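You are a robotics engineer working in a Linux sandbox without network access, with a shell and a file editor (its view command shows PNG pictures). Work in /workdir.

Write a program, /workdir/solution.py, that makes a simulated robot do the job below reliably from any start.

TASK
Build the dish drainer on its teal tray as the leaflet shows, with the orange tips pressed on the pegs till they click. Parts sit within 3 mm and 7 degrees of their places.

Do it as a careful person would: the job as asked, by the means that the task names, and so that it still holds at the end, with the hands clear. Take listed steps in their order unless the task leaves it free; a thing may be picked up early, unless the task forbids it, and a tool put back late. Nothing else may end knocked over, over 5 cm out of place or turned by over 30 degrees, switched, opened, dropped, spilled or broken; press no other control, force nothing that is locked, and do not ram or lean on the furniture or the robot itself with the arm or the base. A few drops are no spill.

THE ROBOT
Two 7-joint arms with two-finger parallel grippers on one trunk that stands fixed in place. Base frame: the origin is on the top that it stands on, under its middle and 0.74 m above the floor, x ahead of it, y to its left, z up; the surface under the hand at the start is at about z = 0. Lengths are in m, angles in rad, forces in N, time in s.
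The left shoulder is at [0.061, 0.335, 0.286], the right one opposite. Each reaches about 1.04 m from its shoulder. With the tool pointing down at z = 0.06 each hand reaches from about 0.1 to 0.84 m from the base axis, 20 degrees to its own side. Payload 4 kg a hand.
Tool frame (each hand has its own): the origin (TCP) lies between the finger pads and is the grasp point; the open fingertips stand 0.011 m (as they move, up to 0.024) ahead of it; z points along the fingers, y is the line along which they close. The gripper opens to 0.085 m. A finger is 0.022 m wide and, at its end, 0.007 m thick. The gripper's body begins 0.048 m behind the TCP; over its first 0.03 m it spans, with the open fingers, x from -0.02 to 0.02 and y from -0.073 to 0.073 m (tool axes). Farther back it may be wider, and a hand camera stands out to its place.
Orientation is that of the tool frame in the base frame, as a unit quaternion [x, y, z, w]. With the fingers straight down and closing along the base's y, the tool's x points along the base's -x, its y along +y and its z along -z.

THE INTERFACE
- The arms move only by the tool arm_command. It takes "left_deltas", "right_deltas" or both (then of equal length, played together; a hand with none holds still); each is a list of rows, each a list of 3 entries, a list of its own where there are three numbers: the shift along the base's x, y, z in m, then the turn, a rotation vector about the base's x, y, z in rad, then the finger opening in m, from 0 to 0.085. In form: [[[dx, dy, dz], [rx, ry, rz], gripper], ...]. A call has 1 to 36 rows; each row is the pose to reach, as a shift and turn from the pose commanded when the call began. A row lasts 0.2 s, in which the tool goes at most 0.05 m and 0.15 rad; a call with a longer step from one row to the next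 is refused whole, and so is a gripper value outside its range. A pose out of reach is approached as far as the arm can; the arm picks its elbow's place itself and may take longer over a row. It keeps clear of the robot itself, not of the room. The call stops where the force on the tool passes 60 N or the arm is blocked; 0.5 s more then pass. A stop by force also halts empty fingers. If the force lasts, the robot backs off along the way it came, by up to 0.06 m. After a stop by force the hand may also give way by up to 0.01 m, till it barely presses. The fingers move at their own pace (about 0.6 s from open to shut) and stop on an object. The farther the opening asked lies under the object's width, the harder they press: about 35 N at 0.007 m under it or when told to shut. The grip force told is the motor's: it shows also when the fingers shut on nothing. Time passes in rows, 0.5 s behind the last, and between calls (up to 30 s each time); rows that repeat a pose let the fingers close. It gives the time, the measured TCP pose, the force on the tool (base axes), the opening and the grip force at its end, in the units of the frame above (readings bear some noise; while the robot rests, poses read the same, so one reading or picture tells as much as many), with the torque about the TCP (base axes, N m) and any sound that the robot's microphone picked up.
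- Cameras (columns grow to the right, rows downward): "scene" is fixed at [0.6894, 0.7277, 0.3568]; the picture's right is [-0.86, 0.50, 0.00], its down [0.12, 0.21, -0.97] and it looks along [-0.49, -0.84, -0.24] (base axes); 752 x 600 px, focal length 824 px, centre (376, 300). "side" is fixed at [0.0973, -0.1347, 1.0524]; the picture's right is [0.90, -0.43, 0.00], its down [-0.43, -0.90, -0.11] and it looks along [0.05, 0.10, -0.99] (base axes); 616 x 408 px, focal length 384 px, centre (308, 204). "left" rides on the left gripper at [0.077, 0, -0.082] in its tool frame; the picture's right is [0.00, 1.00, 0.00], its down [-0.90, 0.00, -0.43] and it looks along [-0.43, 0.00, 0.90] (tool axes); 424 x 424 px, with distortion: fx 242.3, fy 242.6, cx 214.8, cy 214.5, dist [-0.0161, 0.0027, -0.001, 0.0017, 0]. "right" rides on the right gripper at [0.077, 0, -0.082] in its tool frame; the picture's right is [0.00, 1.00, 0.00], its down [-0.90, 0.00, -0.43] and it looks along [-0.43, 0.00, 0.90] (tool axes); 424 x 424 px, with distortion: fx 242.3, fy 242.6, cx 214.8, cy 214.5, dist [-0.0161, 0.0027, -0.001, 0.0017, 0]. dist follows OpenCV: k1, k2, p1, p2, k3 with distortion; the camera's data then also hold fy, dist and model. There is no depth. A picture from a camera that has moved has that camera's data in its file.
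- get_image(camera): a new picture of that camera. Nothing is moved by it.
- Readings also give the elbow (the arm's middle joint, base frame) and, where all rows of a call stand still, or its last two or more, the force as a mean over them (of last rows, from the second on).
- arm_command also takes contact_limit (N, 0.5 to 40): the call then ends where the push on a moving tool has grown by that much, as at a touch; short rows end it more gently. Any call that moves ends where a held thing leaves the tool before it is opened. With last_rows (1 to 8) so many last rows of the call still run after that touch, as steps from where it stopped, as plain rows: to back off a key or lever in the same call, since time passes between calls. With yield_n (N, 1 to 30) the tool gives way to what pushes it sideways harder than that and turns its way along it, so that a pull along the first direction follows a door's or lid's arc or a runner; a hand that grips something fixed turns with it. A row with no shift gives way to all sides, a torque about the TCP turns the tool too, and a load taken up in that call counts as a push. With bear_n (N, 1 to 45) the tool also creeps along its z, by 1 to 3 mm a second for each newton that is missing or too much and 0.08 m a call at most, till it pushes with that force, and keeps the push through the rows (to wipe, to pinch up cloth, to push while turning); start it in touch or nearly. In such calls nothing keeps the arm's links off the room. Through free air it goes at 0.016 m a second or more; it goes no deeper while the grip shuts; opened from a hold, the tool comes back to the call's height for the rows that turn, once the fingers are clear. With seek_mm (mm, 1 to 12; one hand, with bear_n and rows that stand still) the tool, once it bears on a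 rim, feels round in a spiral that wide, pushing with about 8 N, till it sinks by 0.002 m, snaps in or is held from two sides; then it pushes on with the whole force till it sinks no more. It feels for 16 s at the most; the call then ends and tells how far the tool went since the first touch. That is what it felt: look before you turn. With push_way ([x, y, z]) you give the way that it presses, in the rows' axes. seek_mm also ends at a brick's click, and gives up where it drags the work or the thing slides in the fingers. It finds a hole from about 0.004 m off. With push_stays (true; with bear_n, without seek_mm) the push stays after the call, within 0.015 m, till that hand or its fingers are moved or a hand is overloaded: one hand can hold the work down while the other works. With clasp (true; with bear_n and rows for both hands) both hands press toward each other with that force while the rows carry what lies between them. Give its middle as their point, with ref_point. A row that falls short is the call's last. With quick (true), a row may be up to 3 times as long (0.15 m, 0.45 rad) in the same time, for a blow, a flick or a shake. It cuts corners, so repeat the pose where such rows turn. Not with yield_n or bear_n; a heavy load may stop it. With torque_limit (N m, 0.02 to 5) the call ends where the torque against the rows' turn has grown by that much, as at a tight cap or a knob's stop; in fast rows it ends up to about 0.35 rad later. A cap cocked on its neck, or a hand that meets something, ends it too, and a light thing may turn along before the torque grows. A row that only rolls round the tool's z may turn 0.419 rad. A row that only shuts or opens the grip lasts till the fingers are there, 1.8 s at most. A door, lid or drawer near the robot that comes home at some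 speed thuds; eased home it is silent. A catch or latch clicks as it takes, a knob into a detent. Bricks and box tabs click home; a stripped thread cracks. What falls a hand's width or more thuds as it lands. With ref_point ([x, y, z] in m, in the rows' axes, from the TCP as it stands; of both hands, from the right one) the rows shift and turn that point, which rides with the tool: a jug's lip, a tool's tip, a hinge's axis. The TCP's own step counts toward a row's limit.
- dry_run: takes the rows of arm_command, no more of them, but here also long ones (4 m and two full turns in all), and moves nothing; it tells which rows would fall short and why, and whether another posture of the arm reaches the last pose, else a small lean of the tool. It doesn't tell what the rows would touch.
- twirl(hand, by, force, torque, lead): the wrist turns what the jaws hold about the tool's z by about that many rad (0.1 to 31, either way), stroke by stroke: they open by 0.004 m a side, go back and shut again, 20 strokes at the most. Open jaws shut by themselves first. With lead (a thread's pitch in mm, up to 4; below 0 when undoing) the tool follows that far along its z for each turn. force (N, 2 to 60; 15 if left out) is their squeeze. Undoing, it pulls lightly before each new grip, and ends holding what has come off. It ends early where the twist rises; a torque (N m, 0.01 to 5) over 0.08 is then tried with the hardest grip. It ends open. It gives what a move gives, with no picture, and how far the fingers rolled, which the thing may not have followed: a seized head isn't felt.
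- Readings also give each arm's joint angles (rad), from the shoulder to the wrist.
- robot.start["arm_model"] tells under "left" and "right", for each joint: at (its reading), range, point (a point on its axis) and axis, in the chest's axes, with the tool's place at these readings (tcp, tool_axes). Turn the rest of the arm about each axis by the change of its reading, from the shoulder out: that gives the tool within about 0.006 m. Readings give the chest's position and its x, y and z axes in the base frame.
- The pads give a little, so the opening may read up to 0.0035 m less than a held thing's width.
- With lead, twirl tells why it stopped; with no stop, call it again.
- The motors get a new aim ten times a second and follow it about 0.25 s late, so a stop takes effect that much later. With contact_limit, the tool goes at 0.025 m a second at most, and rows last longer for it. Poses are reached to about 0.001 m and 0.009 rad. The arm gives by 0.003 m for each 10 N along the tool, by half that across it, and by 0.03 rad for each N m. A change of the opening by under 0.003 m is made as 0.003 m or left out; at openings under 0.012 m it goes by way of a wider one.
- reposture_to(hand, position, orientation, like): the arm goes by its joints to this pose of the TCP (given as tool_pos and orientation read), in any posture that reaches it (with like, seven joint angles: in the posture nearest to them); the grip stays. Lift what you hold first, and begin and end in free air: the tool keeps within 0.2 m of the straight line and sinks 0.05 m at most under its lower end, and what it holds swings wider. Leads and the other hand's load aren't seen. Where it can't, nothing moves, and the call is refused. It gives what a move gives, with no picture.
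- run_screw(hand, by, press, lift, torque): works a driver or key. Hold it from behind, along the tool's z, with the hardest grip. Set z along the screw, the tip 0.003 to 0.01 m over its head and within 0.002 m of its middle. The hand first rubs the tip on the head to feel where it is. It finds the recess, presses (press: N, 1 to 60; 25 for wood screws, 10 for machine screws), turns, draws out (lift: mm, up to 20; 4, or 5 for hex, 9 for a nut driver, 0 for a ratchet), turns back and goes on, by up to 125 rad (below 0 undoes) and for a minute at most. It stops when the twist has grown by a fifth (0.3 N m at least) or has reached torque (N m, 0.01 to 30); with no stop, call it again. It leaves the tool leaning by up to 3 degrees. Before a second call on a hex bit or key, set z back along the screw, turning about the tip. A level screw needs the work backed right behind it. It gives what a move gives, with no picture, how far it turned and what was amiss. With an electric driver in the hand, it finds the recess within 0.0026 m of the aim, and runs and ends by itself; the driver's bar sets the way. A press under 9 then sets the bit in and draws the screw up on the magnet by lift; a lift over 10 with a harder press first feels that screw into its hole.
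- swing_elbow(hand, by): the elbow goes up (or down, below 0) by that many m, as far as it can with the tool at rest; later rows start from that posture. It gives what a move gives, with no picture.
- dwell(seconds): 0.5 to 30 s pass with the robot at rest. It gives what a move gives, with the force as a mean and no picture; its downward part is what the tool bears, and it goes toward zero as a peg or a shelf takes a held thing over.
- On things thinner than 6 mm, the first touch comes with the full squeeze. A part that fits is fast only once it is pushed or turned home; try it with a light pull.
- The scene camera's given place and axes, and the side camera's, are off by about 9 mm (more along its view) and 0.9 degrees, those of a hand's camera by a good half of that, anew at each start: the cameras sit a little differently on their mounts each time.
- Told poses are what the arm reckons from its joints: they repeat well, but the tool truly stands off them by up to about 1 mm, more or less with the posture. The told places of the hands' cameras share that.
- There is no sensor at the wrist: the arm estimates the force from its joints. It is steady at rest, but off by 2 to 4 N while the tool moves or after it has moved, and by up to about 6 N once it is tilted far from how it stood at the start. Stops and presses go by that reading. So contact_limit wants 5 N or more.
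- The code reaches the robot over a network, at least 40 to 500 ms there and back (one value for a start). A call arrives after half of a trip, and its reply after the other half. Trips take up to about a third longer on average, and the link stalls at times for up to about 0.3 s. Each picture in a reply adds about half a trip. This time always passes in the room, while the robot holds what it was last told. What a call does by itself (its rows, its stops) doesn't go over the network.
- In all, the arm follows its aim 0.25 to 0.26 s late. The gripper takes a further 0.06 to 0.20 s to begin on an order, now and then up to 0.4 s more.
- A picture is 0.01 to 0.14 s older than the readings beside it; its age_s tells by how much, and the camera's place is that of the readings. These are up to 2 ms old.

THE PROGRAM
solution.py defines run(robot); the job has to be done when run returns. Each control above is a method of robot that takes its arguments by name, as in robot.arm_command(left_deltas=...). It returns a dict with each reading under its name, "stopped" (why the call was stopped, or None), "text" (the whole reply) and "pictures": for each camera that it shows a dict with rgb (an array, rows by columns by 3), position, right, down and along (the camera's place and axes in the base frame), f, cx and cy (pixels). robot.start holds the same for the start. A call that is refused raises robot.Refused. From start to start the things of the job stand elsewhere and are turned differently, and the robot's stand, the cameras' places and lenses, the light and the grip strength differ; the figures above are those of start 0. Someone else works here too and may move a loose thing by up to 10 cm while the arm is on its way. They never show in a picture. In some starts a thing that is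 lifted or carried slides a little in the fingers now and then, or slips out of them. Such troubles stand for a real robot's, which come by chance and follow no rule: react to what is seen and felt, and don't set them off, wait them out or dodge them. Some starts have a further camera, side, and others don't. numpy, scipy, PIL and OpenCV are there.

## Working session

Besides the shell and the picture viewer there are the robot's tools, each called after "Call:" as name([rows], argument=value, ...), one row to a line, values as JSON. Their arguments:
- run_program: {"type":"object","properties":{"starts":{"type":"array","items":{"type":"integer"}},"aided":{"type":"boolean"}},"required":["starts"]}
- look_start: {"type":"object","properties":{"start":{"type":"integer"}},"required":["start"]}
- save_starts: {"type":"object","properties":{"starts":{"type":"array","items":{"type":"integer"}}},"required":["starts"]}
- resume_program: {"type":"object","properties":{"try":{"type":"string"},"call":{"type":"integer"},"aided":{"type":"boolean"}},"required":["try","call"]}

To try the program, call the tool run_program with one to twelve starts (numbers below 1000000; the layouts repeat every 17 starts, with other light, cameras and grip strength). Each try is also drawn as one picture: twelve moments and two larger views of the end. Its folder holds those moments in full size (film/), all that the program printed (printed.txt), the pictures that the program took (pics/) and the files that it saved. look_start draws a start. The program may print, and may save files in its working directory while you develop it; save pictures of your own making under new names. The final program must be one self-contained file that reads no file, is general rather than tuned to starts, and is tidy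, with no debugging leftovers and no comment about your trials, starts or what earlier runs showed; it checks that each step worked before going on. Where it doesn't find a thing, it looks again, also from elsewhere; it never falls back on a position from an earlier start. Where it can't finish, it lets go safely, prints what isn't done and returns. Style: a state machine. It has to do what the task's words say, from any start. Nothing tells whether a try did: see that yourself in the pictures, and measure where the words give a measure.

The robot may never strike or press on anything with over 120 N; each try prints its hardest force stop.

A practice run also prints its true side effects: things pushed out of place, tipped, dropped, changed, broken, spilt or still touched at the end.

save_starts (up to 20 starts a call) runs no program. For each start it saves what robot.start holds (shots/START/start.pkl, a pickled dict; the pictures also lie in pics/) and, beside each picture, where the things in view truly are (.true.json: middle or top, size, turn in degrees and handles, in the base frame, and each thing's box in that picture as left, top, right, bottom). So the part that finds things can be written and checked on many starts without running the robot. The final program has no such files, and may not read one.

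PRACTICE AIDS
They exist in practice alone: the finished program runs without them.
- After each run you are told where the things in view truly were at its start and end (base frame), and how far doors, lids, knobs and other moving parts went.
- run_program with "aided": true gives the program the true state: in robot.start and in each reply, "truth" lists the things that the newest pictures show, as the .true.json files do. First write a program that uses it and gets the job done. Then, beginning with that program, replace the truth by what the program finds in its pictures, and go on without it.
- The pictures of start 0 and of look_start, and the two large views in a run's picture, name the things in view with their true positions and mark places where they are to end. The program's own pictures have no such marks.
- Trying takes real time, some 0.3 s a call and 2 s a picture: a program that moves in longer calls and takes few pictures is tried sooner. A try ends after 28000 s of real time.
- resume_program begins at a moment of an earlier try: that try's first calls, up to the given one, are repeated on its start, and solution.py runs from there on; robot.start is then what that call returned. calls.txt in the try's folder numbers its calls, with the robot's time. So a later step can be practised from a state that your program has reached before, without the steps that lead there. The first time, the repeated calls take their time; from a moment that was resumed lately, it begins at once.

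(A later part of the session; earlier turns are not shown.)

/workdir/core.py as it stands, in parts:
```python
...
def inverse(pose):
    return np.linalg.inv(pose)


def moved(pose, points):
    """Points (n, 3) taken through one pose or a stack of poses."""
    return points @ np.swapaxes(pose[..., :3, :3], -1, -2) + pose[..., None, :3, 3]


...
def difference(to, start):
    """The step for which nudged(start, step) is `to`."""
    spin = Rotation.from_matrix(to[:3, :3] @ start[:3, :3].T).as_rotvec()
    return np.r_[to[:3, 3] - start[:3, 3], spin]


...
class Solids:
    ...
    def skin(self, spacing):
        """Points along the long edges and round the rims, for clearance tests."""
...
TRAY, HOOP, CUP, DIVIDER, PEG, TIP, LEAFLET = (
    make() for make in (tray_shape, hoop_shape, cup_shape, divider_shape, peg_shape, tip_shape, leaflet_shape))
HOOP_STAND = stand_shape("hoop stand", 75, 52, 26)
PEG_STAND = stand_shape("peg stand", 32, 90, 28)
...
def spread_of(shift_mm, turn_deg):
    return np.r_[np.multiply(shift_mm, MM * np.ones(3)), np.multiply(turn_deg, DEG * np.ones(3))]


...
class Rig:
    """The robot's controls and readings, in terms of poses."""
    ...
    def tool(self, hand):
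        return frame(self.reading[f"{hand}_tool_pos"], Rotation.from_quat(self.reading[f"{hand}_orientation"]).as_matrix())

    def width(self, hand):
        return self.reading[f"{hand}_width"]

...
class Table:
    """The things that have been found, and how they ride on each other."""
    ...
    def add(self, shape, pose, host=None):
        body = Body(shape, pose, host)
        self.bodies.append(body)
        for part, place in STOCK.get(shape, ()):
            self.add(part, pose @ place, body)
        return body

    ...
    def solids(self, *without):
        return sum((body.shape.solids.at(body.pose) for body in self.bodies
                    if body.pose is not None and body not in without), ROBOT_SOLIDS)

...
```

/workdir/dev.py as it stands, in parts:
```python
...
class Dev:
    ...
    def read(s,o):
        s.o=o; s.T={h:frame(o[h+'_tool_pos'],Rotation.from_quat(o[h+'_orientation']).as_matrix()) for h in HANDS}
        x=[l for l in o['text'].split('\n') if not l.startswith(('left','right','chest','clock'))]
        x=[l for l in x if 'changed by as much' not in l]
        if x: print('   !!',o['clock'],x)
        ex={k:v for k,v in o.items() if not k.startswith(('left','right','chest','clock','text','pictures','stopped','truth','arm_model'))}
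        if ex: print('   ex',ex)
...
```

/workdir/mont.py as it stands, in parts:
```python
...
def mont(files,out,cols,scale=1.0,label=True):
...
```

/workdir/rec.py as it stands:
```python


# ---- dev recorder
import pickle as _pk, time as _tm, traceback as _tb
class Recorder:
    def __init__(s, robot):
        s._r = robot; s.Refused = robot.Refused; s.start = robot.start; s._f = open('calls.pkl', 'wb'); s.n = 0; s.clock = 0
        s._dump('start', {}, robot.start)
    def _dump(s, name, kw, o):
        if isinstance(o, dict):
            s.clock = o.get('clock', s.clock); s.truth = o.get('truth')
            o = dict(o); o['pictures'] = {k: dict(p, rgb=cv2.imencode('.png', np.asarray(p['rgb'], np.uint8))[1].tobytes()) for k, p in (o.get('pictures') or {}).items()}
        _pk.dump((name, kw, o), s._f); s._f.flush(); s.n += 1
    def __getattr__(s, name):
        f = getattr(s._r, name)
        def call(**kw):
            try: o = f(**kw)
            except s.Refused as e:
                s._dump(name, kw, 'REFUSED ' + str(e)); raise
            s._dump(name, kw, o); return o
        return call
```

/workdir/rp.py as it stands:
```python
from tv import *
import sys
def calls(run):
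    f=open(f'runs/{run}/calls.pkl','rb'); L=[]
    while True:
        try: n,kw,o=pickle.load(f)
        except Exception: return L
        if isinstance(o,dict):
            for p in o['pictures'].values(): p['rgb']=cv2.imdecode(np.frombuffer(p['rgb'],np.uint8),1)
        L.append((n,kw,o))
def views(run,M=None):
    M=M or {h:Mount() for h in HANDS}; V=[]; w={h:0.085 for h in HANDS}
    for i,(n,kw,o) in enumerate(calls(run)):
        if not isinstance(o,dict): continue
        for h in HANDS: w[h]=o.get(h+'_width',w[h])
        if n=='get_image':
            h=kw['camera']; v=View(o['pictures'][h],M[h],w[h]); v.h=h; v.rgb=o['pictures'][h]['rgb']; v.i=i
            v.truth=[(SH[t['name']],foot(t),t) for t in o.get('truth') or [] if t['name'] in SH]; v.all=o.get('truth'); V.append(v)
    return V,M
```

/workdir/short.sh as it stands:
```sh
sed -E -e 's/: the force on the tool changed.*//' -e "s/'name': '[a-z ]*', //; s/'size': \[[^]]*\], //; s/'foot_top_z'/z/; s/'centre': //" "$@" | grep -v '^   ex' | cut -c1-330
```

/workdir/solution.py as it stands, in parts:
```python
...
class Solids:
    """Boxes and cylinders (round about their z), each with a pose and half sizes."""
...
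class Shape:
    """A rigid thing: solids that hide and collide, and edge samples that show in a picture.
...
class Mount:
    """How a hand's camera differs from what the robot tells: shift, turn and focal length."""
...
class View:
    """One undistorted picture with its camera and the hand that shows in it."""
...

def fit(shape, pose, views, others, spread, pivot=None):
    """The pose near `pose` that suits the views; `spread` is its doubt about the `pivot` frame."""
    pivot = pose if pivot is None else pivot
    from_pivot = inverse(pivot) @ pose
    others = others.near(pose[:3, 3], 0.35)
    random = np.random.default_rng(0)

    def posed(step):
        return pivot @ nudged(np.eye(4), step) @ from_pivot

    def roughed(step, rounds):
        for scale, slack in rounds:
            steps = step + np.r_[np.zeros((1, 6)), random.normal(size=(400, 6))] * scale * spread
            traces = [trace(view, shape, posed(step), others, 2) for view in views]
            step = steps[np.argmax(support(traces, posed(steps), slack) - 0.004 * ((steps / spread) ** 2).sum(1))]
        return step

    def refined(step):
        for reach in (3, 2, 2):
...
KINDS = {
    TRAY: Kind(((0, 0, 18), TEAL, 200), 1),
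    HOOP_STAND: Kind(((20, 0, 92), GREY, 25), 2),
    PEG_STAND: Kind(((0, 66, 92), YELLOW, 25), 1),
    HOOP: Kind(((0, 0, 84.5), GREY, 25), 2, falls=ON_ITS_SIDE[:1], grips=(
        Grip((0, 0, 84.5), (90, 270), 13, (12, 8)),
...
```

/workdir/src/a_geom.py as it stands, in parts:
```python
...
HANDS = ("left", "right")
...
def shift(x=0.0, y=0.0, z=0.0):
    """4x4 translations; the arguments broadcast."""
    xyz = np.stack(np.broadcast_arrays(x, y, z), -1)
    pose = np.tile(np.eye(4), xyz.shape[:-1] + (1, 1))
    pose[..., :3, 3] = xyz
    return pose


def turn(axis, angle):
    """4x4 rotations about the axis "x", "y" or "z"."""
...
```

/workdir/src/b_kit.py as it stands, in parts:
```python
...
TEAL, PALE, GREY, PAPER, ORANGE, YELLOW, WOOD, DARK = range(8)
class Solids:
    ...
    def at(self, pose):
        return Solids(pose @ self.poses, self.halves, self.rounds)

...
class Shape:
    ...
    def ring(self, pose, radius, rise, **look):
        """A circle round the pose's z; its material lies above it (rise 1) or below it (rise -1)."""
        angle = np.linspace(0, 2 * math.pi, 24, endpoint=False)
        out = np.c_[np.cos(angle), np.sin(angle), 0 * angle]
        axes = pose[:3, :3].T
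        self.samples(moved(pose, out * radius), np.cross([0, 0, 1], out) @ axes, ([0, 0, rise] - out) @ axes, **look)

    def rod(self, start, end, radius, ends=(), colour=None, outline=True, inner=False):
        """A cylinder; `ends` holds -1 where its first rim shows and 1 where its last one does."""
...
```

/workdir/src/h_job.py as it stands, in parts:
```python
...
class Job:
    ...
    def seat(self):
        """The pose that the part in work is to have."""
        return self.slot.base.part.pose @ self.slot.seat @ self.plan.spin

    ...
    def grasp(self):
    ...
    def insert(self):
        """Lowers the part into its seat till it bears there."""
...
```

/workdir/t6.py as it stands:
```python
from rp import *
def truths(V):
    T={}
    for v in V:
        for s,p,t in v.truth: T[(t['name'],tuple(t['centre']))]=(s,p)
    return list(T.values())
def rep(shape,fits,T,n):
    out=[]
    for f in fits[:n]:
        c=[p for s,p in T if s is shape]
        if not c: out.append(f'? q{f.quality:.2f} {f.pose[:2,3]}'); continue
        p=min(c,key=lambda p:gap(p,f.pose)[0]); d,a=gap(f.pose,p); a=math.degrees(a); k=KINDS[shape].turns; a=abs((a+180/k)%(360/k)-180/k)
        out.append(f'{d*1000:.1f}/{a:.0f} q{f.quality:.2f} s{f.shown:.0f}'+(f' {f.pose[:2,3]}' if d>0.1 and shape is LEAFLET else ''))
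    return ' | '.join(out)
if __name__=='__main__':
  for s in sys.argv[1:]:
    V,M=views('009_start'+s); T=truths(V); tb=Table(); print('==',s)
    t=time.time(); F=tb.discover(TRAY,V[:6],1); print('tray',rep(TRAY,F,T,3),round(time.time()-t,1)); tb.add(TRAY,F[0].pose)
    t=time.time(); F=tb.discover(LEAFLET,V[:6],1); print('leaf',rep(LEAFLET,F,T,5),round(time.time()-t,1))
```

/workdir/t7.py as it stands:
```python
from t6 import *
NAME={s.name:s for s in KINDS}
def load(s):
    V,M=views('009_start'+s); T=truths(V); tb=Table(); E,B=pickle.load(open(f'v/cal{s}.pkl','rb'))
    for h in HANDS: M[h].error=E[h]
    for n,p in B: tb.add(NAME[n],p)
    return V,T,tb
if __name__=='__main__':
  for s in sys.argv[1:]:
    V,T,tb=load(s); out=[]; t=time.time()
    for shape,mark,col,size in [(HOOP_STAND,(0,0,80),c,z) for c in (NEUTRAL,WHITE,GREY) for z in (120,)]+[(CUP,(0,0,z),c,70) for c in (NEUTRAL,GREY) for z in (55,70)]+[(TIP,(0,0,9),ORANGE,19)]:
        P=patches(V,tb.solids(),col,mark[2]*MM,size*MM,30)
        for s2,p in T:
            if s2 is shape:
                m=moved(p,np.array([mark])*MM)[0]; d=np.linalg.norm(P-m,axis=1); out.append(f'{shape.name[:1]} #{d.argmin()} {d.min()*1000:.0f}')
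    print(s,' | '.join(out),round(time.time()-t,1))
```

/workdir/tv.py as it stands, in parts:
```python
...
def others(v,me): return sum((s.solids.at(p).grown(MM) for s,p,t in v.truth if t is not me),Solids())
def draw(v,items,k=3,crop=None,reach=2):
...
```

```bash
cd /workdir && sh short.sh runs/007_start0/printed.txt | head -14 | cut -c1-220; grep -h "bear t" runs/007_start*/printed.txt | cut -c1-160 | head -5; grep -h -o "the commanded pose now lies.*" runs/007_start0/printed.txt | head -1; grep -h "ex {" runs/007_start*/printed.txt | sort | uniq -c | head
```

```text
== plate hoop 0 left -0.2 {[0.233, 0.318, 0.053], 'yaw': -78.0, 'tilt': 0, z: [0.008, 0.099]}
   short left 0.036703950741030576 0.004547569497510427 [-0.421, 0.0, -0.478, 2.534, 0.002, 0.611, -0.269]
    down t 23.7 pos [232.5 317.8 139.2] F [0.3, 1.3, -0.1] w 30.0 gf 0.1 None
   short left 0.03550183093869949 0.004547569497510427 [-0.419, 0.003, -0.478, 2.536, 0.005, 0.606, -0.274]
    shut t 24.8 pos [232.8 317.7 138. ] F [0.3, 1.3, 0.2] w 2.4 gf 0.0 None
   short left 0.005509083408335734 0.004547569497510433 [-0.419, 0.003, -0.478, 2.536, 0.005, 0.606, -0.274]
    up t 25.6 pos [232.9 317.7 138. ] F [0.3, 1.3, 0.2] w 2.4 gf 0.0 None
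    over t 29.4 pos [309.8 118.3 134.5] F [-0.1, 1.4, -1.1] w 2.4 gf 0.0 None
    held {[0.258, 0.201, 0.053], 'yaw': -78.0, 'tilt': 0, z: [0.008, 0.099]} want [309.9 118.4  30. ] tray [325.  11.   0.]
    aligned t 31.5 pos [309.6 118.2 126.8] F [0.9, 1.0, -1.3] w 2.4 gf 0.1 None
    insert t 33.6 pos [310.1 118.2  92.3] F [1.0, 0.0, -1.4] w 2.4 gf 0.2 None
    foot z -2.2
    END {[0.258, 0.201, 0.053], 'yaw': -78.0, 'tilt': 0, z: [0.008, 0.099]} rel [-197.5  -39.9    8. ] tray [325.  11.   0.]
== plate hoop 1 right -0.13 {[0.241, 0.279, 0.053], 'yaw': -78.0, 'tilt': 0, z: [0.008, 0.099]}
    bear t 288.9 pos [289.9 -31.3 130.2] F [-0.3, -1.0, 20.2] w 18.3 gf 29.2 None
    bear t 318.8 pos [296.9 -96.1 130.9] F [0.4, 1.0, 20.6] w 18.9 gf 31.4 None
    bear t 351.0 pos [292.2 -27.8 145.9] F [-0.1, -0.3, 24.2] w 18.9 gf 29.0 None
    bear t 254.3 pos [246.8 -33.  129.8] F [0.2, 0.6, 18.7] w 18.8 gf 27.4 None
    bear t 278.6 pos [245.5 -30.8  88.8] F [-0.1, -5.5, 5.6] w 18.8 gf 23.0 None
the commanded pose now lies on the row's line, as far along as the tool got
      6    ex {'heard': 'snap'}
      3    ex {'heard': 'thud'}
      1    ex {'the left tool went since the first touch': [-0.0001, 0.0002, -0.0158]}
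      1    ex {'the left tool went since the first touch': [-0.0059, 0.004, 0.0062]}
      1    ex {'the left tool went since the first touch': [0.0008, 0.0023, -0.0021]}
      1    ex {'the left tool went since the first touch': [0.0043, 0.0007, -0.0186]}
      1    ex {'the right tool went since the first touch': [-0.0003, 0.0009, -0.0037]}
      1    ex {'the right tool went since the first touch': [-0.0018, -0.0042, -0.0022]}
      1    ex {'the right tool went since the first touch': [-0.0025, -0.0005, -0.0114]}
      1    ex {'the right tool went since the first touch': [0.0004, 0.0007, -0.0734]}
```

```bash
cd /workdir && cat > log.py <<'E'


# ---- dev logging
_LOG = []
def _log(*a):
    with open('log.txt', 'a') as f: print(*a, file=f)
_SH = {'drainer tray': TRAY, 'plate hoop': HOOP, 'cup peg': PEG, 'cutlery cup': CUP, 'cup divider': DIVIDER, 'peg tip': TIP, 'hoop block': HOOP_STAND, 'peg block': PEG_STAND}
_R = [None]; _last = [None]
_fit = fit
def fit(*a, **k):
    _last[0] = _fit(*a, **k); return _last[0]
def _mid(shape):
    p = shape.solids.skin(0.01); return (p.min(0) + p.max(0)) / 2
def _vs_truth(body):
    c = [t for t in (getattr(_R[0], 'truth', None) or []) if _SH.get(t['name']) is body.shape]
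    if not c: return ''
    m = moved(body.pose, _mid(body.shape)[None])[0]; t = min(c, key=lambda t: np.linalg.norm(m - t['centre']))
    return f" err {((m - t['centre']) * 1000).round(1)} ttilt {t['tilt']}"
def _tilt(p): return round(math.degrees(math.acos(min(p[2, 2], 1))), 1)
_confirm = Table.confirm
def confirm(self, body, views, spread=None, pivot=None):
    before = body.pose; ok = _confirm(self, body, views, spread, pivot); f = _last[0]; d = difference(f.pose, before)
    _log(f"     #{_R[0].n} {body.shape.name} {'ok' if ok else 'NO'} q{f.quality:.2f} s{f.shown:.0f} d{(d[:3] * 1000).round(1)} r{math.degrees(np.linalg.norm(d[3:])):.1f} tilt {_tilt(f.pose)}" + _vs_truth(body))
    return ok
Table.confirm = confirm
_search = search
def search(shape, *a, **k):
    F = _search(shape, *a, **k)
    _log('     search', shape.name, ' | '.join(f'q{f.quality:.2f} s{f.shown:.0f} {(f.pose[:3, 3] * 1000).round()} t{_tilt(f.pose):.0f}' for f in F[:5])); return F
search.__name__ = 'search'
_play = Rig.play
def play(self, hand, poses, **o):
    ok = _play(self, hand, poses, **o); r = self.reading
    if not ok or r.get('heard') or 'bear_n' in o:
        d = difference(self.tool(hand), poses[-1])
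        _log(f"     #{_R[0].n} play {o} off {(d[:3] * 1000).round(1)} F{r[hand + '_force']} w{r[hand + '_width'] * 1000:.1f} {(r['stopped'] or 'SHORT ' + str(r[hand + '_joint angles']))[:75] if not ok else ''} {r.get('heard') or ''}")
    return ok
Rig.play = play
def _wrap(name):
    f = getattr(Job, name)
    def g(self):
        t = _tm.process_time()
        try: s = f(self)
        except Exception as e:
            _log(f'  {name} RAISED {e!r} line', _tb.extract_tb(e.__traceback__)[1].line); _LOG.append(f'{self.slot.name}:{name}!'); raise
        x = ''
        if name == 'choose' and s is State.APPROACH:
            p = self.plan; x = f'==== {self.slot.name} {p.hand} lean {math.degrees(math.asin(-p.grasp[2, 0])):.0f} cost {p.cost:.1f} at {(p.part.pose[:3, 3] * 1000).round()} tilt {_tilt(p.part.pose)}'
        if name in ('align', 'insert', 'check', 'carry') and s is not State.FIND and self.plan:
            o = inverse(self.seat()) @ self.plan.part.pose; x = f'misfit {(o[:3, 3] * 1000).round(1)} lean {_tilt(o)} w{self.rig.width(self.plan.hand) * 1000:.1f}'
        if name == 'calibrate': x = str({h: (m.error * [1e3, 1e3, 1e3, 57, 57, 57, 100]).round(1) for h, m in self.rig.mounts.items()})
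        if s is State.FIND: _LOG.append(f'{self.slot.name}:{name}>lost {self.lost.shape.name}')
        _log(f'  {name} -> {s.name} #{_R[0].n} t{_R[0].clock:.0f} cpu{_tm.process_time() - t:.1f} {x}'); return s
    setattr(Job, name, g)
for _s in State:
    if _s is not State.DONE: _wrap(_s.name.lower())
def run(robot):
    np.set_printoptions(suppress=True, linewidth=250)
    _R[0] = Recorder(robot)
    try: Job(_R[0]).run()
    finally: print('; '.join(_LOG)[:600])
E
cat > mk.sh <<'E'
cd /workdir; cat src/*.py > core.py; cat core.py rec.py log.py > solution.py; python -m pyflakes core.py 2>/dev/null; python -c "import solution"
E
sh mk.sh
```

```text
(no output)
```

Call:
run_program(starts=[0,3], aided=true)

```text
start 0: the program ran to its end; ended at 570 s after 322 calls; force stops 0; side effects: drainer hoop1 is still touched; picture: runs/010_start0/film.png
truly, at the start (base frame, m): drainer tray middle [0.325, 0.011, 0.017], turned -82.0 degrees; plate hoop middle [0.233, 0.318, 0.053], turned -78.0 degrees; plate hoop middle [0.241, 0.279, 0.053], turned -78.0 degrees; plate hoop middle [0.249, 0.24, 0.053], turned -78.0 degrees; plate hoop middle [0.258, 0.201, 0.053], turned -78.0 degrees; cup peg middle [0.205, -0.311, 0.061], turned -100.0 degrees; cup peg middle [0.248, -0.319, 0.061], turned -100.0 degrees; cup peg middle [0.291, -0.327, 0.061], turned -100.0 degrees; cutlery cup middle [0.463, -0.346, 0.039], turned -152.0 degrees; cup divider middle [0.337, -0.335, 0.055], turned -100.0 degrees; peg tip middle [0.417, -0.22, 0.009], turned -153.0 degrees; peg tip middle [0.264, -0.17, 0.009], turned 68.0 degrees; peg tip middle [0.132, -0.019, 0.009], turned -49.0 degrees; dish drainer leaflet middle [0.606, 0.016, 0.133], turned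 -89.0 degrees; peg block middle [0.272, -0.323, 0.014], turned -100.0 degrees; hoop block middle [0.245, 0.26, 0.013], turned -78.0 degrees
truly, at the end (base frame, m): drainer tray middle [0.325, 0.011, 0.017], turned -83.0 degrees; plate hoop middle [0.233, 0.318, 0.053], turned -78.0 degrees; plate hoop middle [0.238, 0.57, 0.301], turned -9.0 degrees; plate hoop middle [0.355, 0.164, 0.019], turned 67.0 degrees; plate hoop middle [0.307, 0.168, 0.033], turned 25.0 degrees; cup peg middle [0.205, -0.311, 0.061], turned -100.0 degrees; cup peg middle [0.248, -0.319, 0.061], turned -100.0 degrees; cup peg middle [0.291, -0.327, 0.061], turned -100.0 degrees; cutlery cup middle [0.463, -0.346, 0.039], turned -152.0 degrees; cup divider middle [0.337, -0.335, 0.055], turned -100.0 degrees; peg tip middle [0.417, -0.22, 0.009], turned -153.0 degrees; peg tip middle [0.264, -0.17, 0.009], turned 68.0 degrees; peg tip middle [0.132, -0.019, 0.009], turned -49.0 degrees; tile shard middle [0.265, -0.569, 0.007], turned -37.0 degrees; tile shard middle [0.27, -0.471, 0.007], turned -94.0 degrees; tile shard middle [0.356, -0.569, 0.007], turned -94.0 degrees
Not done: hoop 1, hoop 2, hoop 3, hoop 4, cutlery cup, divider, peg 1, peg 2, peg 3, tip 1, tip 2, tip 3.
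hoop 1:insert!; hoop 1:insert!; hoop 1:insert!; hoop 1:insert!; hoop 1:insert!; hoop 1:insert!; hoop 1:insert!; hoop 1:insert!; hoop 1:insert!; hoop 1:insert!; hoop 1:insert!; hoop 1:align!; hoop 1:carry>lost hoop; hoop 2:insert!; hoop 2:carry>lost hoop; hoop 2:insert!; hoop 2:insert!; hoop 2:insert!; hoop 2:insert!; hoop 2:insert!; hoop 2:insert!; hoop 2:insert!; hoop 2:insert!; hoop 2:insert!; hoop 2:insert!; hoop 2:insert!

start 3: the program ran to its end; ended at 578 s after 303 calls; force stops 0; side effects: none; picture: runs/010_start3/film.png
truly, at the start (base frame, m): drainer tray middle [0.323, -0.004, 0.017], turned -88.0 degrees; plate hoop middle [0.33, 0.331, 0.053], turned -60.0 degrees; plate hoop middle [0.35, 0.296, 0.053], turned -60.0 degrees; plate hoop middle [0.37, 0.262, 0.053], turned -60.0 degrees; plate hoop middle [0.39, 0.227, 0.053], turned -60.0 degrees; cup peg middle [0.18, -0.328, 0.061], turned -92.0 degrees; cup peg middle [0.224, -0.33, 0.061], turned -92.0 degrees; cup peg middle [0.268, -0.331, 0.061], turned -92.0 degrees; cutlery cup middle [0.166, -0.002, 0.039], turned -147.0 degrees; cup divider middle [0.314, -0.333, 0.055], turned -92.0 degrees; peg tip middle [0.435, -0.207, 0.009], turned -11.0 degrees; peg tip middle [0.429, 0.073, 0.009], turned -36.0 degrees; peg tip middle [0.157, -0.092, 0.009], turned 49.0 degrees; tile shard middle [0.455, -0.473, 0.007], turned -38.0 degrees; tile shard middle [0.447, -0.566, 0.007], turned -100.0 degrees; dish drainer leaflet middle [0.575, -0.016, 0.133], turned -90.0 degrees
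truly, at the end (base frame, m): drainer tray middle [0.323, -0.004, 0.017], turned -88.0 degrees; plate hoop middle [0.33, 0.331, 0.053], turned -60.0 degrees; plate hoop middle [0.35, 0.296, 0.053], turned -60.0 degrees; plate hoop middle [0.337, 0.502, 0.044], turned -164.0 degrees; plate hoop middle [0.319, 0.104, 0.059], turned -88.0 degrees; cup peg middle [0.18, -0.328, 0.061], turned -92.0 degrees; cup peg middle [0.224, -0.33, 0.061], turned -92.0 degrees; cup peg middle [0.268, -0.331, 0.061], turned -92.0 degrees; cutlery cup middle [0.166, -0.002, 0.039], turned -147.0 degrees; cup divider middle [0.314, -0.333, 0.055], turned -92.0 degrees; peg tip middle [0.435, -0.207, 0.009], turned -11.0 degrees; peg tip middle [0.429, 0.073, 0.009], turned -36.0 degrees; peg tip middle [0.157, -0.092, 0.009], turned 49.0 degrees; soap pump middle [0.375, 0.705, 0.079], turned -90.0 degrees; tile shard middle [0.265, -0.569, 0.007], turned -37.0 degrees; soap pump middle [0.435, 0.705, 0.079], turned -90.0 degrees
Not done: hoop 2, hoop 3, hoop 4, cutlery cup, divider, peg 1, peg 2, peg 3, tip 1, tip 2, tip 3.
hoop 1:insert!; hoop 1:insert!; hoop 1:insert!; hoop 1:insert!; hoop 1:insert!; hoop 1:insert!; hoop 1:insert!; hoop 1:insert!; hoop 1:insert!; hoop 1:insert!; hoop 2:insert!; hoop 2:insert!; hoop 2:insert!; hoop 2:insert!; hoop 2:insert!; hoop 2:insert!; hoop 2:insert!; hoop 2:insert!; hoop 2:insert!; hoop 2:insert!; hoop 2:insert!; hoop 2:insert!; hoop 2:insert!; hoop 2:leave!
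```

```bash
cd /workdir; head -60 runs/010_start0/log.txt | cut -c1-210
```

```text
  start -> SURVEY #5 t21 cpu0.0 
     search tray q0.33 s777 [324.  12.   0.] t0 | q0.31 s766 [314.  10.  -4.] t1 | q0.16 s747 [314.  11.  -0.] t0 | q0.10 s761 [304.  -2.  -1.] t0
     search leaflet q0.72 s16 [ 625. -739.    0.] t0 | q0.72 s16 [ 624. -741.    0.] t0 | q0.66 s17 [ 628. -736.    1.] t0 | q0.51 s98 [603.  15.  -4.] t1 | q0.45 s113 [598.  18.   2.] t2
  survey -> CALIBRATE #19 t44 cpu4.6 
  calibrate -> CALIBRATE #29 t67 cpu1.0 {'left': array([0., 0., 0., 0., 0., 0., 0.]), 'right': array([ 0.6,  3.7,  4.2,  0.6,  0.1,  0.1, -0.1])}
  calibrate -> TAKE_STOCK #44 t103 cpu1.0 {'left': array([-5.5, -3. , -8.4,  0.5,  0. ,  0. , -0.7]), 'right': array([ 0.6,  3.7,  4.2,  0.6,  0.1,  0.1, -0.1])}
     search hoop stand q0.61 s1165 [246. 261.  -1.] t0 | q0.61 s1161 [245. 261.  -1.] t0 | q0.61 s1178 [246. 261.  -1.] t0 | q0.26 s1039 [217. 279.  -1.] t0
     search peg stand q0.50 s757 [ 269. -324.    0.] t1 | q0.49 s755 [ 269. -324.   -0.] t1 | q0.30 s749 [ 400. -346.    2.] t0 | q0.30 s748 [ 401. -346.    2.] t0
     search cup q0.74 s290 [ 462. -349.    1.] t1 | q0.73 s289 [ 462. -349.    1.] t1 | q0.63 s285 [ 459. -350.    1.] t1 | q0.33 s295 [ 470. -343.   -2.] t0
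     search tip q0.62 s184 [131. -18.   2.] t0 | q0.60 s187 [ 261. -170.    2.] t0 | q0.59 s156 [ 414. -223.    0.] t0 | q0.31 s62 [ 349. -591.    1.] t0 | q0.30 s63 [ 454. -587.    0.] t0
  take_stock -> CHOOSE #44 t103 cpu11.8 
  choose -> APPROACH #44 t103 cpu0.2 ==== hoop 1 left lean 8 cost 0.9 at [258. 202.   7.] tilt 0.4
     #47 hoop stand ok q0.66 s516 d[-0.5 -1.6  0.4] r0.4 tilt 0.1 err [ 0.1 -0.3 -0.4] ttilt 0
     #47 hoop ok q0.76 s82 d[ 0.3 -0.  -0.6] r0.3 tilt 0.2 err [-0.9 -0.2 -0.5] ttilt 0
  approach -> GRASP #47 t123 cpu0.4 
  grasp -> CARRY #51 t131 cpu0.0 
     #53 tray ok q0.75 s346 d[-0.4 -1.  -0. ] r0.1 tilt 0.1 err [-2.3 -1.7 -0.8] ttilt 0
     #53 hoop ok q0.68 s122 d[-2.4  2.6  2. ] r3.0 tilt 3.1 err [-1.7 -0.6 -0.3] ttilt 2
  carry -> ALIGN #53 t133 cpu0.3 misfit [  3.5   1.8 127.4] lean 3.1 w12.9
     #55 tray ok q0.75 s348 d[ 0.1  0.4 -0.1] r0.1 tilt 0.1 err [-2.2 -1.3 -0.9] ttilt 0
     #55 hoop ok q0.70 s125 d[-0.4  6.4  0.7] r4.1 tilt 3.8 err [-1.1  0.3 -0.7] ttilt 4
     #57 tray ok q0.72 s346 d[-0.   0.   0.3] r0.1 tilt 0.1 err [-2.3 -1.3 -0.6] ttilt 0
     #57 hoop ok q0.69 s125 d[ 0.4 -0.2  0.2] r0.1 tilt 0.1 err [-1.3 -0.6 -0.6] ttilt 1
  align -> INSERT #57 t140 cpu0.6 misfit [-0.1 -0.6 19.8] lean 0.2 w12.3
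     #59 tray ok q0.72 s284 d[-0.1  0.1 -0.1] r0.1 tilt 0.1 err [-2.3 -1.2 -0.7] ttilt 0
     #59 hoop ok q0.67 s97 d[2.9 2.2 0.4] r2.6 tilt 2.5 err [ 0.8  0.2 -0.3] ttilt 1
  insert RAISED Blocked() line raise Blocked
  recover -> CARRY #60 t145 cpu0.0 
     #62 tray ok q0.75 s354 d[ 0.4 -0.2 -0.2] r0.2 tilt 0.2 err [-1.9 -1.4 -0.9] ttilt 0
     #62 hoop ok q0.69 s124 d[-3.4 -2.  -0.1] r3.3 tilt 3.4 err [-1.1  0.1 -0.7] ttilt 2
  carry -> ALIGN #62 t147 cpu0.3 misfit [ -2.2   4.8 126.3] lean 3.3 w12.3
     #64 tray ok q0.74 s371 d[-0.6  0.3  0.2] r0.1 tilt 0.1 err [-2.5 -1.  -0.7] ttilt 0
     #64 hoop ok q0.69 s127 d[-0.2  0.4 -0.1] r0.5 tilt 0.2 err [-1.5 -0.3 -0.2] ttilt 1
     #66 tray ok q0.71 s353 d[ 0.2 -0.1  0.2] r0.1 tilt 0.1 err [-2.3 -1.2 -0.4] ttilt 0
     #66 hoop ok q0.67 s127 d[0.  0.2 0.2] r0.2 tilt 0.2 err [-0.9 -0.5 -0.5] ttilt 1
  align -> INSERT #66 t153 cpu0.6 misfit [-0.  -0.  19.6] lean 0.3 w12.3
     #68 tray ok q0.70 s284 d[-0.3 -0.1  0. ] r0.1 tilt 0.1 err [-2.6 -1.2 -0.4] ttilt 0
     #68 hoop ok q0.69 s96 d[3.  1.4 0.4] r2.7 tilt 2.5 err [0.7 0.1 0.1] ttilt 1
  insert RAISED Blocked() line raise Blocked
  recover -> CARRY #69 t159 cpu0.0 
     #71 tray ok q0.76 s352 d[ 0.5  0.  -0.3] r0.2 tilt 0.1 err [-2.  -1.2 -0.7] ttilt 0
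     #71 hoop ok q0.69 s128 d[-2.7 -0.9  1.4] r2.0 tilt 1.8 err [-1.1  0.   2.2] ttilt 1
  carry -> ALIGN #71 t160 cpu0.3 misfit [ -1.2   3.  126.9] lean 1.7 w12.3
     #73 tray ok q0.74 s373 d[-0.2 -0.2  0.3] r0.0 tilt 0.1 err [-2.3 -1.3 -0.4] ttilt 0
     #73 hoop ok q0.70 s128 d[-0.3 -0.6 -1.5] r0.9 tilt 1.2 err [-0.9 -0.6  0.7] ttilt 0
     #75 tray ok q0.73 s357 d[ 0.1  0.3 -0.1] r0.1 tilt 0.1 err [-2.1 -1.1 -0.5] ttilt 0
     #75 hoop ok q0.68 s128 d[ 0.2  0.2 -0.6] r0.2 tilt 0.1 err [-0.3 -0.3 -0.2] ttilt 1
  align -> INSERT #75 t167 cpu0.6 misfit [ 0.1 -0.4 20. ] lean 0.2 w12.3
     #77 tray ok q0.72 s289 d[-0.2 -0.   0.2] r0.1 tilt 0.1 err [-2.3 -1.1 -0.4] ttilt 0
     #77 hoop ok q0.67 s97 d[3.2 2.2 0.8] r3.3 tilt 3.0 err [ 0.7  0.4 -0.1] ttilt 1
  insert RAISED Blocked() line raise Blocked
  recover -> CARRY #78 t173 cpu0.0 
     #80 tray ok q0.76 s354 d[ 0.5  0.1 -0.1] r0.2 tilt 0.2 err [-1.8 -0.9 -0.5] ttilt 0
     #80 hoop ok q0.68 s130 d[-3.  -1.3  1.8] r2.6 tilt 3.0 err [-0.6  0.4  1.8] ttilt 3
  carry -> ALIGN #80 t174 cpu0.3 misfit [ -2.1   4.  127.3] lean 2.9 w12.3
     #82 tray ok q0.74 s372 d[-0.5 -0.3 -0. ] r0.1 tilt 0.1 err [-2.3 -1.2 -0.5] ttilt 0
     #82 hoop ok q0.69 s128 d[-0.  -0.3  0.2] r0.3 tilt 0.3 err [-0.5 -0.4  1.7] ttilt 0
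     #84 tray ok q0.72 s347 d[0.  0.2 0.1] r0.1 tilt 0.0 err [-2.3 -1.  -0.4] ttilt 0
     #84 hoop ok q0.68 s129 d[-0.   0.4 -0.3] r0.2 tilt 0.3 err [-0.6 -0.1  1.7] ttilt 0
  align -> INSERT #84 t181 cpu0.6 misfit [ 0.1 -0.4 18.9] lean 0.3 w12.3
```

```bash
cd /workdir && python - <<'E'
p='/workdir/log.py'; s=open(p).read()
s=s.replace('''def fit(*a, **k):
    _last[0] = _fit(*a, **k); return _last[0]''','''def fit(shape, pose, views, others, spread, pivot=None):
    _last[0] = _fit(shape, pose, views, others, spread, pivot)
    if _in[0]:
        so = lambda s: (s.poses, s.halves, s.rounds)
        with open('fits.pkl', 'ab') as f: _pk.dump(dict(n=_R[0].n, name=shape.name, solids=so(shape.solids), edges=shape.edges.astype(np.float32), pose=pose, views=[(v.n, v.mount.error) for v in views], others=so(others), spread=spread, pivot=pivot, result=_last[0].pose, q=_last[0].quality), f)
    return _last[0]
_in = [False]
_look = Rig.look
def look(self, hand):
    v = _look(self, hand); v.n = _R[0].n; return v
Rig.look = look''')
s=s.replace("before = body.pose; ok = _confirm(self, body, views, spread, pivot); f","before = body.pose; _in[0] = True; ok = _confirm(self, body, views, spread, pivot); _in[0] = False; f")
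open(p,'w').write(s)
E
sh mk.sh
cat > replay.py <<'E'
# replay.py RUN LAST : runs solution.py on recorded replies up to call LAST, in /tmp/rp
import sys,os,shutil
from rp import calls
run,last=sys.argv[1],int(sys.argv[2]); L=calls(run)
class Stop(BaseException): pass
class Fake:
    class Refused(Exception): pass
    start=L[0][2]; i=1
    def __getattr__(s,name):
        def f(**kw):
            if s.i>=min(last,len(L)): raise Stop
            n,k,o=L[s.i]; s.i+=1
            if n!=name: print('DIVERGED at',s.i,n,name); raise Stop
            if isinstance(o,str): raise s.Refused(o)
            return o
        return f
import solution
shutil.rmtree('runs/rp',ignore_errors=True); os.makedirs('runs/rp'); os.chdir('runs/rp')
try: solution.run(Fake())
except Stop: pass
E
cat > fv.py <<'E'
# fv.py RUN n[:name] ... : overlays of the fits made at these calls
from rp import *
NAME={s.name:s for s in KINDS}
def fits(run):
    f=open(f'runs/{run}/fits.pkl','rb'); L=[]
    while True:
        try: d=pickle.load(f)
        except Exception: return L
        s=Shape(d['name'],0); s.solids=Solids(*d['solids']); s.edges=d['edges'].astype(float); d['shape']=s; d['others']=Solids(*d['others']); L.append(d)
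_C={}
def getviews(run,d):
    if run not in _C: _C.clear(); _C[run]=calls(run)
    L=_C[run]; V=[]
    for n,e in d['views']:
        name,kw,o=L[n-1]; h=kw['camera']; w=next(x[2][h+'_width'] for x in L[n-1::-1] if isinstance(x[2],dict) and h+'_width' in x[2])
        v=View(o['pictures'][h],Mount(e),w); v.all=o.get('truth'); V.append(v)
    return V
if __name__=='__main__':
    run=sys.argv[1]; F=fits(run); ims=[]
    for a in sys.argv[2:]:
        n=int(a.split(':')[0]); D=[d for d in F if d['n']==n][::-1]
        if ':' in a: D.sort(key=lambda d:not d['name'].startswith(a.split(':')[1]))
        v=getviews(run,D[0])[0]; seen=set(); items=[]
        for d in D:
            if d['name'] not in seen: items.append((d['shape'],d['result'],d['others'])); seen.add(d['name'])
        ims.append(draw(v,items,k=4,crop=800))
    mont(ims,'v/m1.png',2 if len(ims)<5 else 3,1 if len(ims)<5 else 0.7)
E
python replay.py 010_start0 80 >/dev/null; python fv.py rp 57 59
```

```text
(no output)
```

View /workdir/v/m1.png

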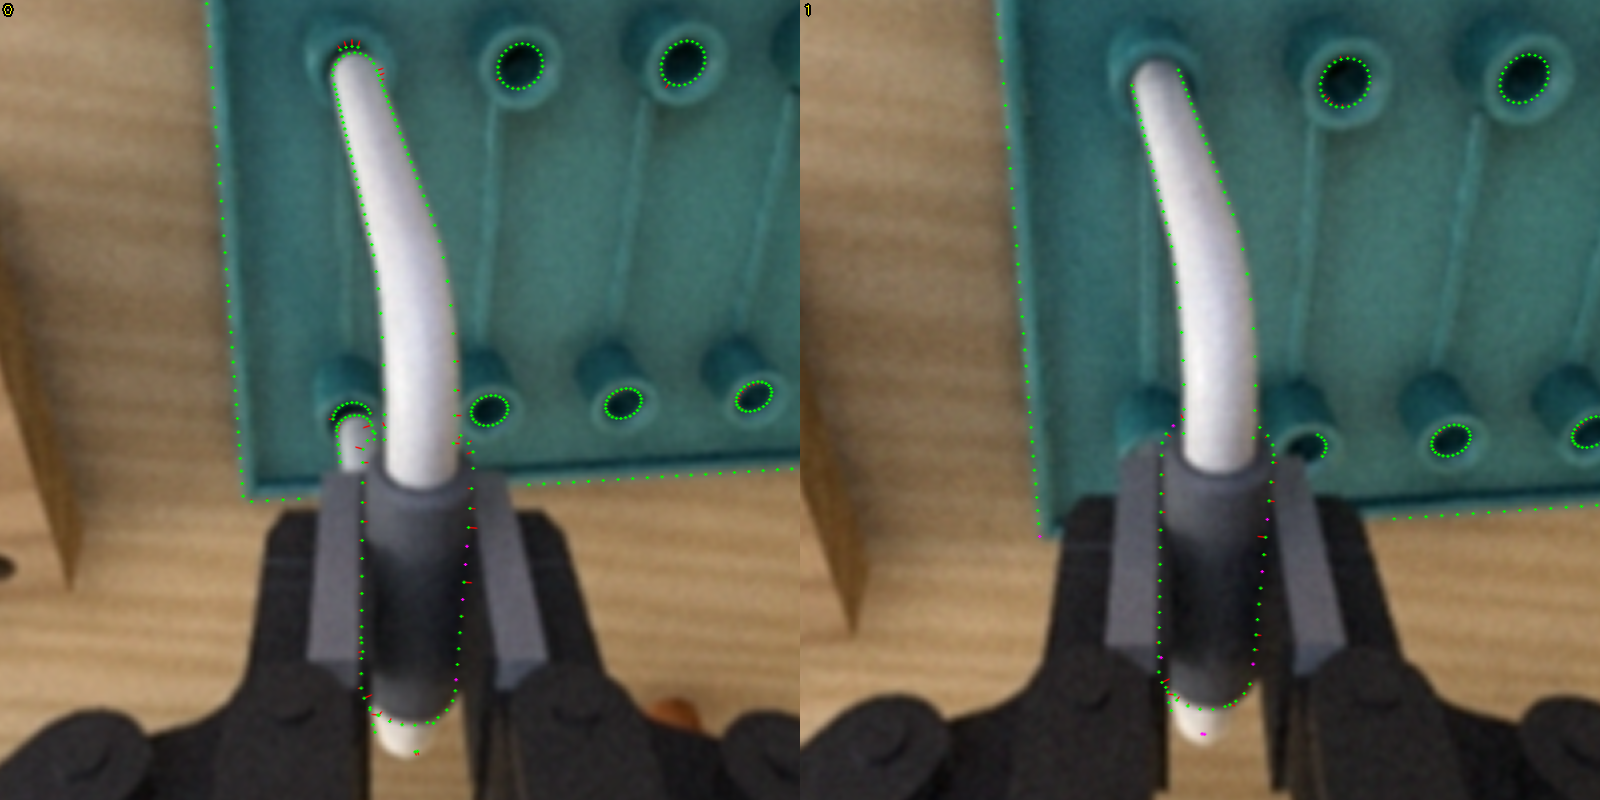

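```bash
cd /workdir && python - <<'E'
import sys; sys.path.insert(0,'/workdir')
from fv import *
F=fits('rp'); d=[d for d in F if d['n']==47 and d['name']=='hoop stand'][0]; v=getviews('rp',d)[0]
im=draw(v,[(d['shape'],d['result'],d['others'])],k=5,crop=1000)
d=[d for d in F if d['n']==53 and d['name']=='hoop'][0]; v=getviews('rp',d)[0]
im2=draw(v,[(d['shape'],d['result'],d['others'])],k=5,crop=1000)
mont([im,im2],'v/m1.png',2,0.85)
E
```

```text
(no output)
```

View /workdir/v/m1.png

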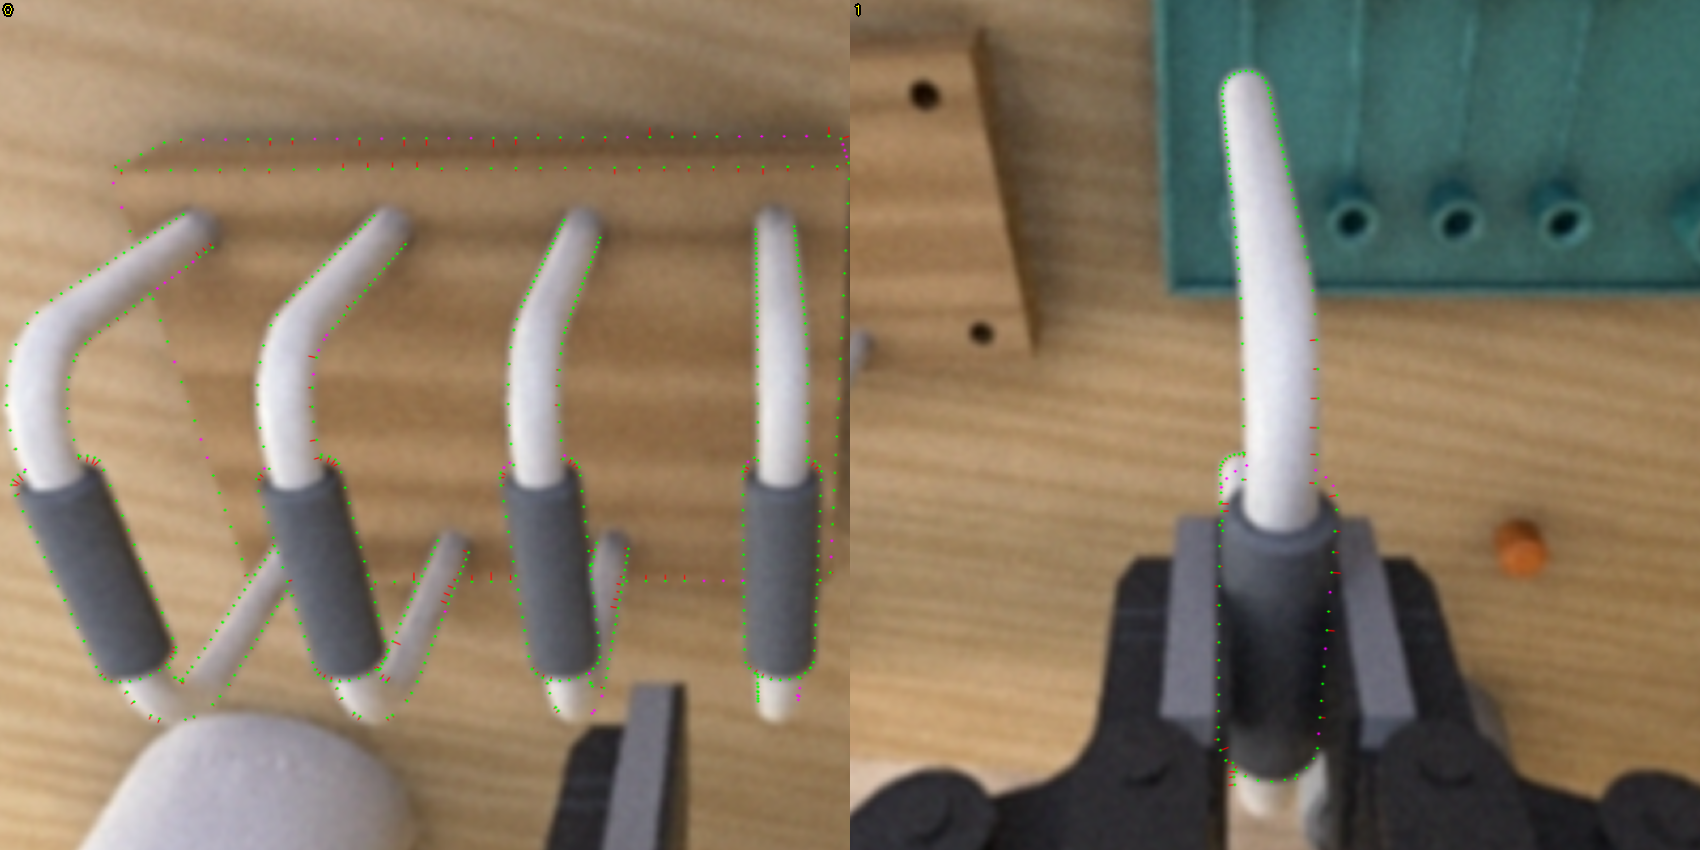

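```bash
cd /workdir && cat > t11.py <<'E'
from t7 import *
def mk(L,J,R=6.5,H=84.5,B=16):
    hoop=Shape('hoop',PALE); hoop.rod((0,-L,H),(0,L,H),R,ends=(-1,1),colour=GREY)
    for side in (-1,1):
        bend=[(0,side*(40-B+B*math.cos(a)),H-B+B*math.sin(a)) for a in np.arange(5)*math.pi/8]
        hoop.rod((0,side*40,0),bend[0],4,ends=(-1,))
        for a,b in zip(bend,bend[1:]+[(0,side*J,H)]): hoop.rod(a,b,4)
        hoop.ring(shift(0,side*J,H)@turn('x',-side*math.pi/2),4,1,inner=True)
    return hoop
import fv
D=[]
for run in ('010_start0','010_start3'):
    V,M=views(run); cal=[l for l in open(f'runs/{run}/log.txt') if 'TAKE_STOCK' in l][0]; E=eval(cal[cal.index('{'):].replace('array','np.array'))
    for h in HANDS: M[h].error=E[h]/[1e3,1e3,1e3,57,57,57,100]
    for v in V[16:]:
        if v.tool[2,3]<0.2:
            for s,p,t in v.truth:
                if s is HOOP and abs(p[2,3]-0.008)<0.0015 and t['tilt']==0 and np.linalg.norm(p[:2,3]-v.tool[:2,3])<0.09: D.append((v,p,others(v,t)+HOOP_STAND.solids.at(p@shift(z=-0.008))))
print(len(D)); D=D[:14]
def q(**k):
    h=mk(**k); return round(np.mean([fit(h,p,[v],o,spread_of((2,2,1),(.3,.3,1))).quality for v,p,o in D]),3)
for L in (18.5,19,19.5,20): print(L,[q(L=L,J=J) for J in (19.5,20,20.5,21)])
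print([q(L=19.3,J=20,B=B) for B in (14,15,16,17,18)],[q(L=19.3,J=20,H=H) for H in (83,84,85,86)])
E
python t11.py
```

```text
14
18.5 [np.float64(0.757), np.float64(0.767), np.float64(0.77), np.float64(0.752)]
19 [np.float64(0.768), np.float64(0.773), np.float64(0.772), np.float64(0.754)]
19.5 [np.float64(0.762), np.float64(0.765), np.float64(0.755), np.float64(0.734)]
20 [np.float64(0.719), np.float64(0.741), np.float64(0.726), np.float64(0.705)]
[np.float64(0.775), np.float64(0.777), np.float64(0.77), np.float64(0.771), np.float64(0.766)] [np.float64(0.771), np.float64(0.772), np.float64(0.768), np.float64(0.762)]
```

```bash
cd /workdir && grep -n -A14 "align RAISED" runs/010_start0/log.txt | cut -c1-230 | head -34; echo; grep -n -B6 -A9 "carry -> FIND" runs/010_start0/log.txt | tail -17 | cut -c1-230; echo;  tail -8 runs/010_start3/log.txt | cut -c1-230; grep -c thud runs/010_start*/log.txt
```

```text
161:  align RAISED Blocked() line raise Blocked
162-  recover -> CARRY #158 t294 cpu0.0 
163-  carry -> FIND #159 t296 cpu0.0 
164-     search hoop q0.39 s55 [178. 756.   7.] t90 | q0.37 s51 [255. 772.   6.] t90 | q0.35 s57 [175. 733.   7.] t90 | q0.33 s57 [284. 748.   7.] t90
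165-     search hoop q0.36 s46 [541. 134.   6.] t90 | q0.33 s135 [530. 179.  -1.] t0 | q0.30 s132 [520. 181.  -0.] t0 | q0.24 s157 [ 456. -295.    5.] t90
166-  find -> CHOOSE #180 t335 cpu5.9 
167-  choose -> APPROACH #180 t335 cpu0.1 ==== hoop 2 left lean 16 cost 1.5 at [249. 240.   8.] tilt 0.1
168-     #184 hoop stand ok q0.62 s414 d[-0.2 -0.3 -0.1] r0.1 tilt 0.1 err [-0.1 -0.6 -0.5] ttilt 0
169-     #184 hoop ok q0.79 s87 d[ 0.5 -0.1 -0.9] r1.0 tilt 0.8 err [-0.3 -0.5 -0.9] ttilt 0
170-  approach -> GRASP #184 t349 cpu0.4 
171-  grasp -> CARRY #188 t356 cpu0.0 
172-     #190 tray ok q0.70 s376 d[ 0.1 -0.8 -0.2] r0.1 tilt 0.2 err [-1.8 -1.3 -1.1] ttilt 0
173-     #190 hoop ok q0.66 s128 d[-0.9  0.   0.1] r1.1 tilt 1.3 err [-2.  -1.  -0.7] ttilt 1
174-  carry -> ALIGN #190 t359 cpu0.3 misfit [  0.8   1.1 126.4] lean 1.1 w12.9
175-     #192 tray ok q0.68 s369 d[-0.5  0.1  0.6] r0.1 tilt 0.2 err [-2.3 -1.3 -0.5] ttilt 0

--
179-  align -> INSERT #194 t366 cpu0.6 misfit [ 0.2  0.4 20.1] lean 0.2 w12.9
180-     #196 tray ok q0.65 s327 d[ 0.2 -0.1 -0. ] r0.1 tilt 0.2 err [-1.9 -1.1 -0.7] ttilt 0
181-     #196 hoop ok q0.71 s102 d[3.5 0.9 0.2] r2.6 tilt 2.4 err [ 0.4 -0.  -0. ] ttilt 1
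182-  insert RAISED Blocked() line raise Blocked
183-     #197 play {} off [  0.    0.2 -42.5] F[0.5, 2.1, -2.0] w2.4 stopped in row 5 (left hand): the held thing left the tool; the commanded p 
184-  recover -> CARRY #197 t370 cpu0.0 
185:  carry -> FIND #198 t372 cpu0.0 
186-     search hoop q0.54 s244 [312. 178.   6.] t90 | q0.53 s245 [312. 178.   6.] t90 | q0.53 s245 [312. 178.   6.] t90 | q0.45 s272 [312. 165.   8.] t90
187-  find -> CHOOSE #205 t387 cpu2.1 
188-  choose -> APPROACH #205 t387 cpu0.1 ==== hoop 2 left lean 16 cost 1.3 at [241. 279.   7.] tilt 0.1
189-     #208 hoop stand ok q0.62 s292 d[-0.1 -0.3  0. ] r0.1 tilt 0.2 err [-0.2 -1.  -0.5] ttilt 0
190-     #208 hoop ok q0.79 s86 d[ 0.3  0.1 -0.4] r0.3 tilt 0.2 err [-0.  -0.3 -0.5] ttilt 0
191-  approach -> GRASP #208 t395 cpu0.3 
192-  grasp -> CARRY #212 t402 cpu0.0 
193-     #214 tray ok q0.64 s376 d[ 0.  -0.1 -0.6] r0.2 tilt 0.2 err [-1.9 -1.2 -1.3] ttilt 0
194-     #214 hoop ok q0.65 s130 d[-0.6  0.8  2.4] r0.5 tilt 0.6 err [-1.3 -0.3  1.2] ttilt 1

     #301 hoop ok q0.61 s126 d[-1.6 -0.6 -1.9] r0.9 tilt 0.9 err [0.1 0.1 0.3] ttilt 0
  align -> INSERT #301 t568 cpu1.0 misfit [-0.2  0.7 17.3] lean 0.8 w12.7
     #302 play {'contact_limit': 7} off [ 0.3 -0.6  3. ] F[0.1, 1.7, 0.5] w12.7 stopped in row 10 (left hand): the force on the tool changed by as much as  
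     #303 tray ok q0.68 s269 d[0.5 0.3 0. ] r0.1 tilt 0.3 err [-1.2  0.2 -0.7] ttilt 0
     #303 hoop ok q0.60 s98 d[ 4.4 -1.2 -0.3] r3.0 tilt 2.7 err [ 1.5 -0.6  0.6] ttilt 1
  insert RAISED Blocked() line raise Blocked
     #304 play {} off [ 0.8 -1.  -0.3] F[-2.2, 1.0, -0.4] w2.9 stopped in row 20 (left hand): the held thing left the tool; the commanded  thud
  leave RAISED Blocked() line self.park()
runs/010_start0/log.txt:0
runs/010_start3/log.txt:1
```

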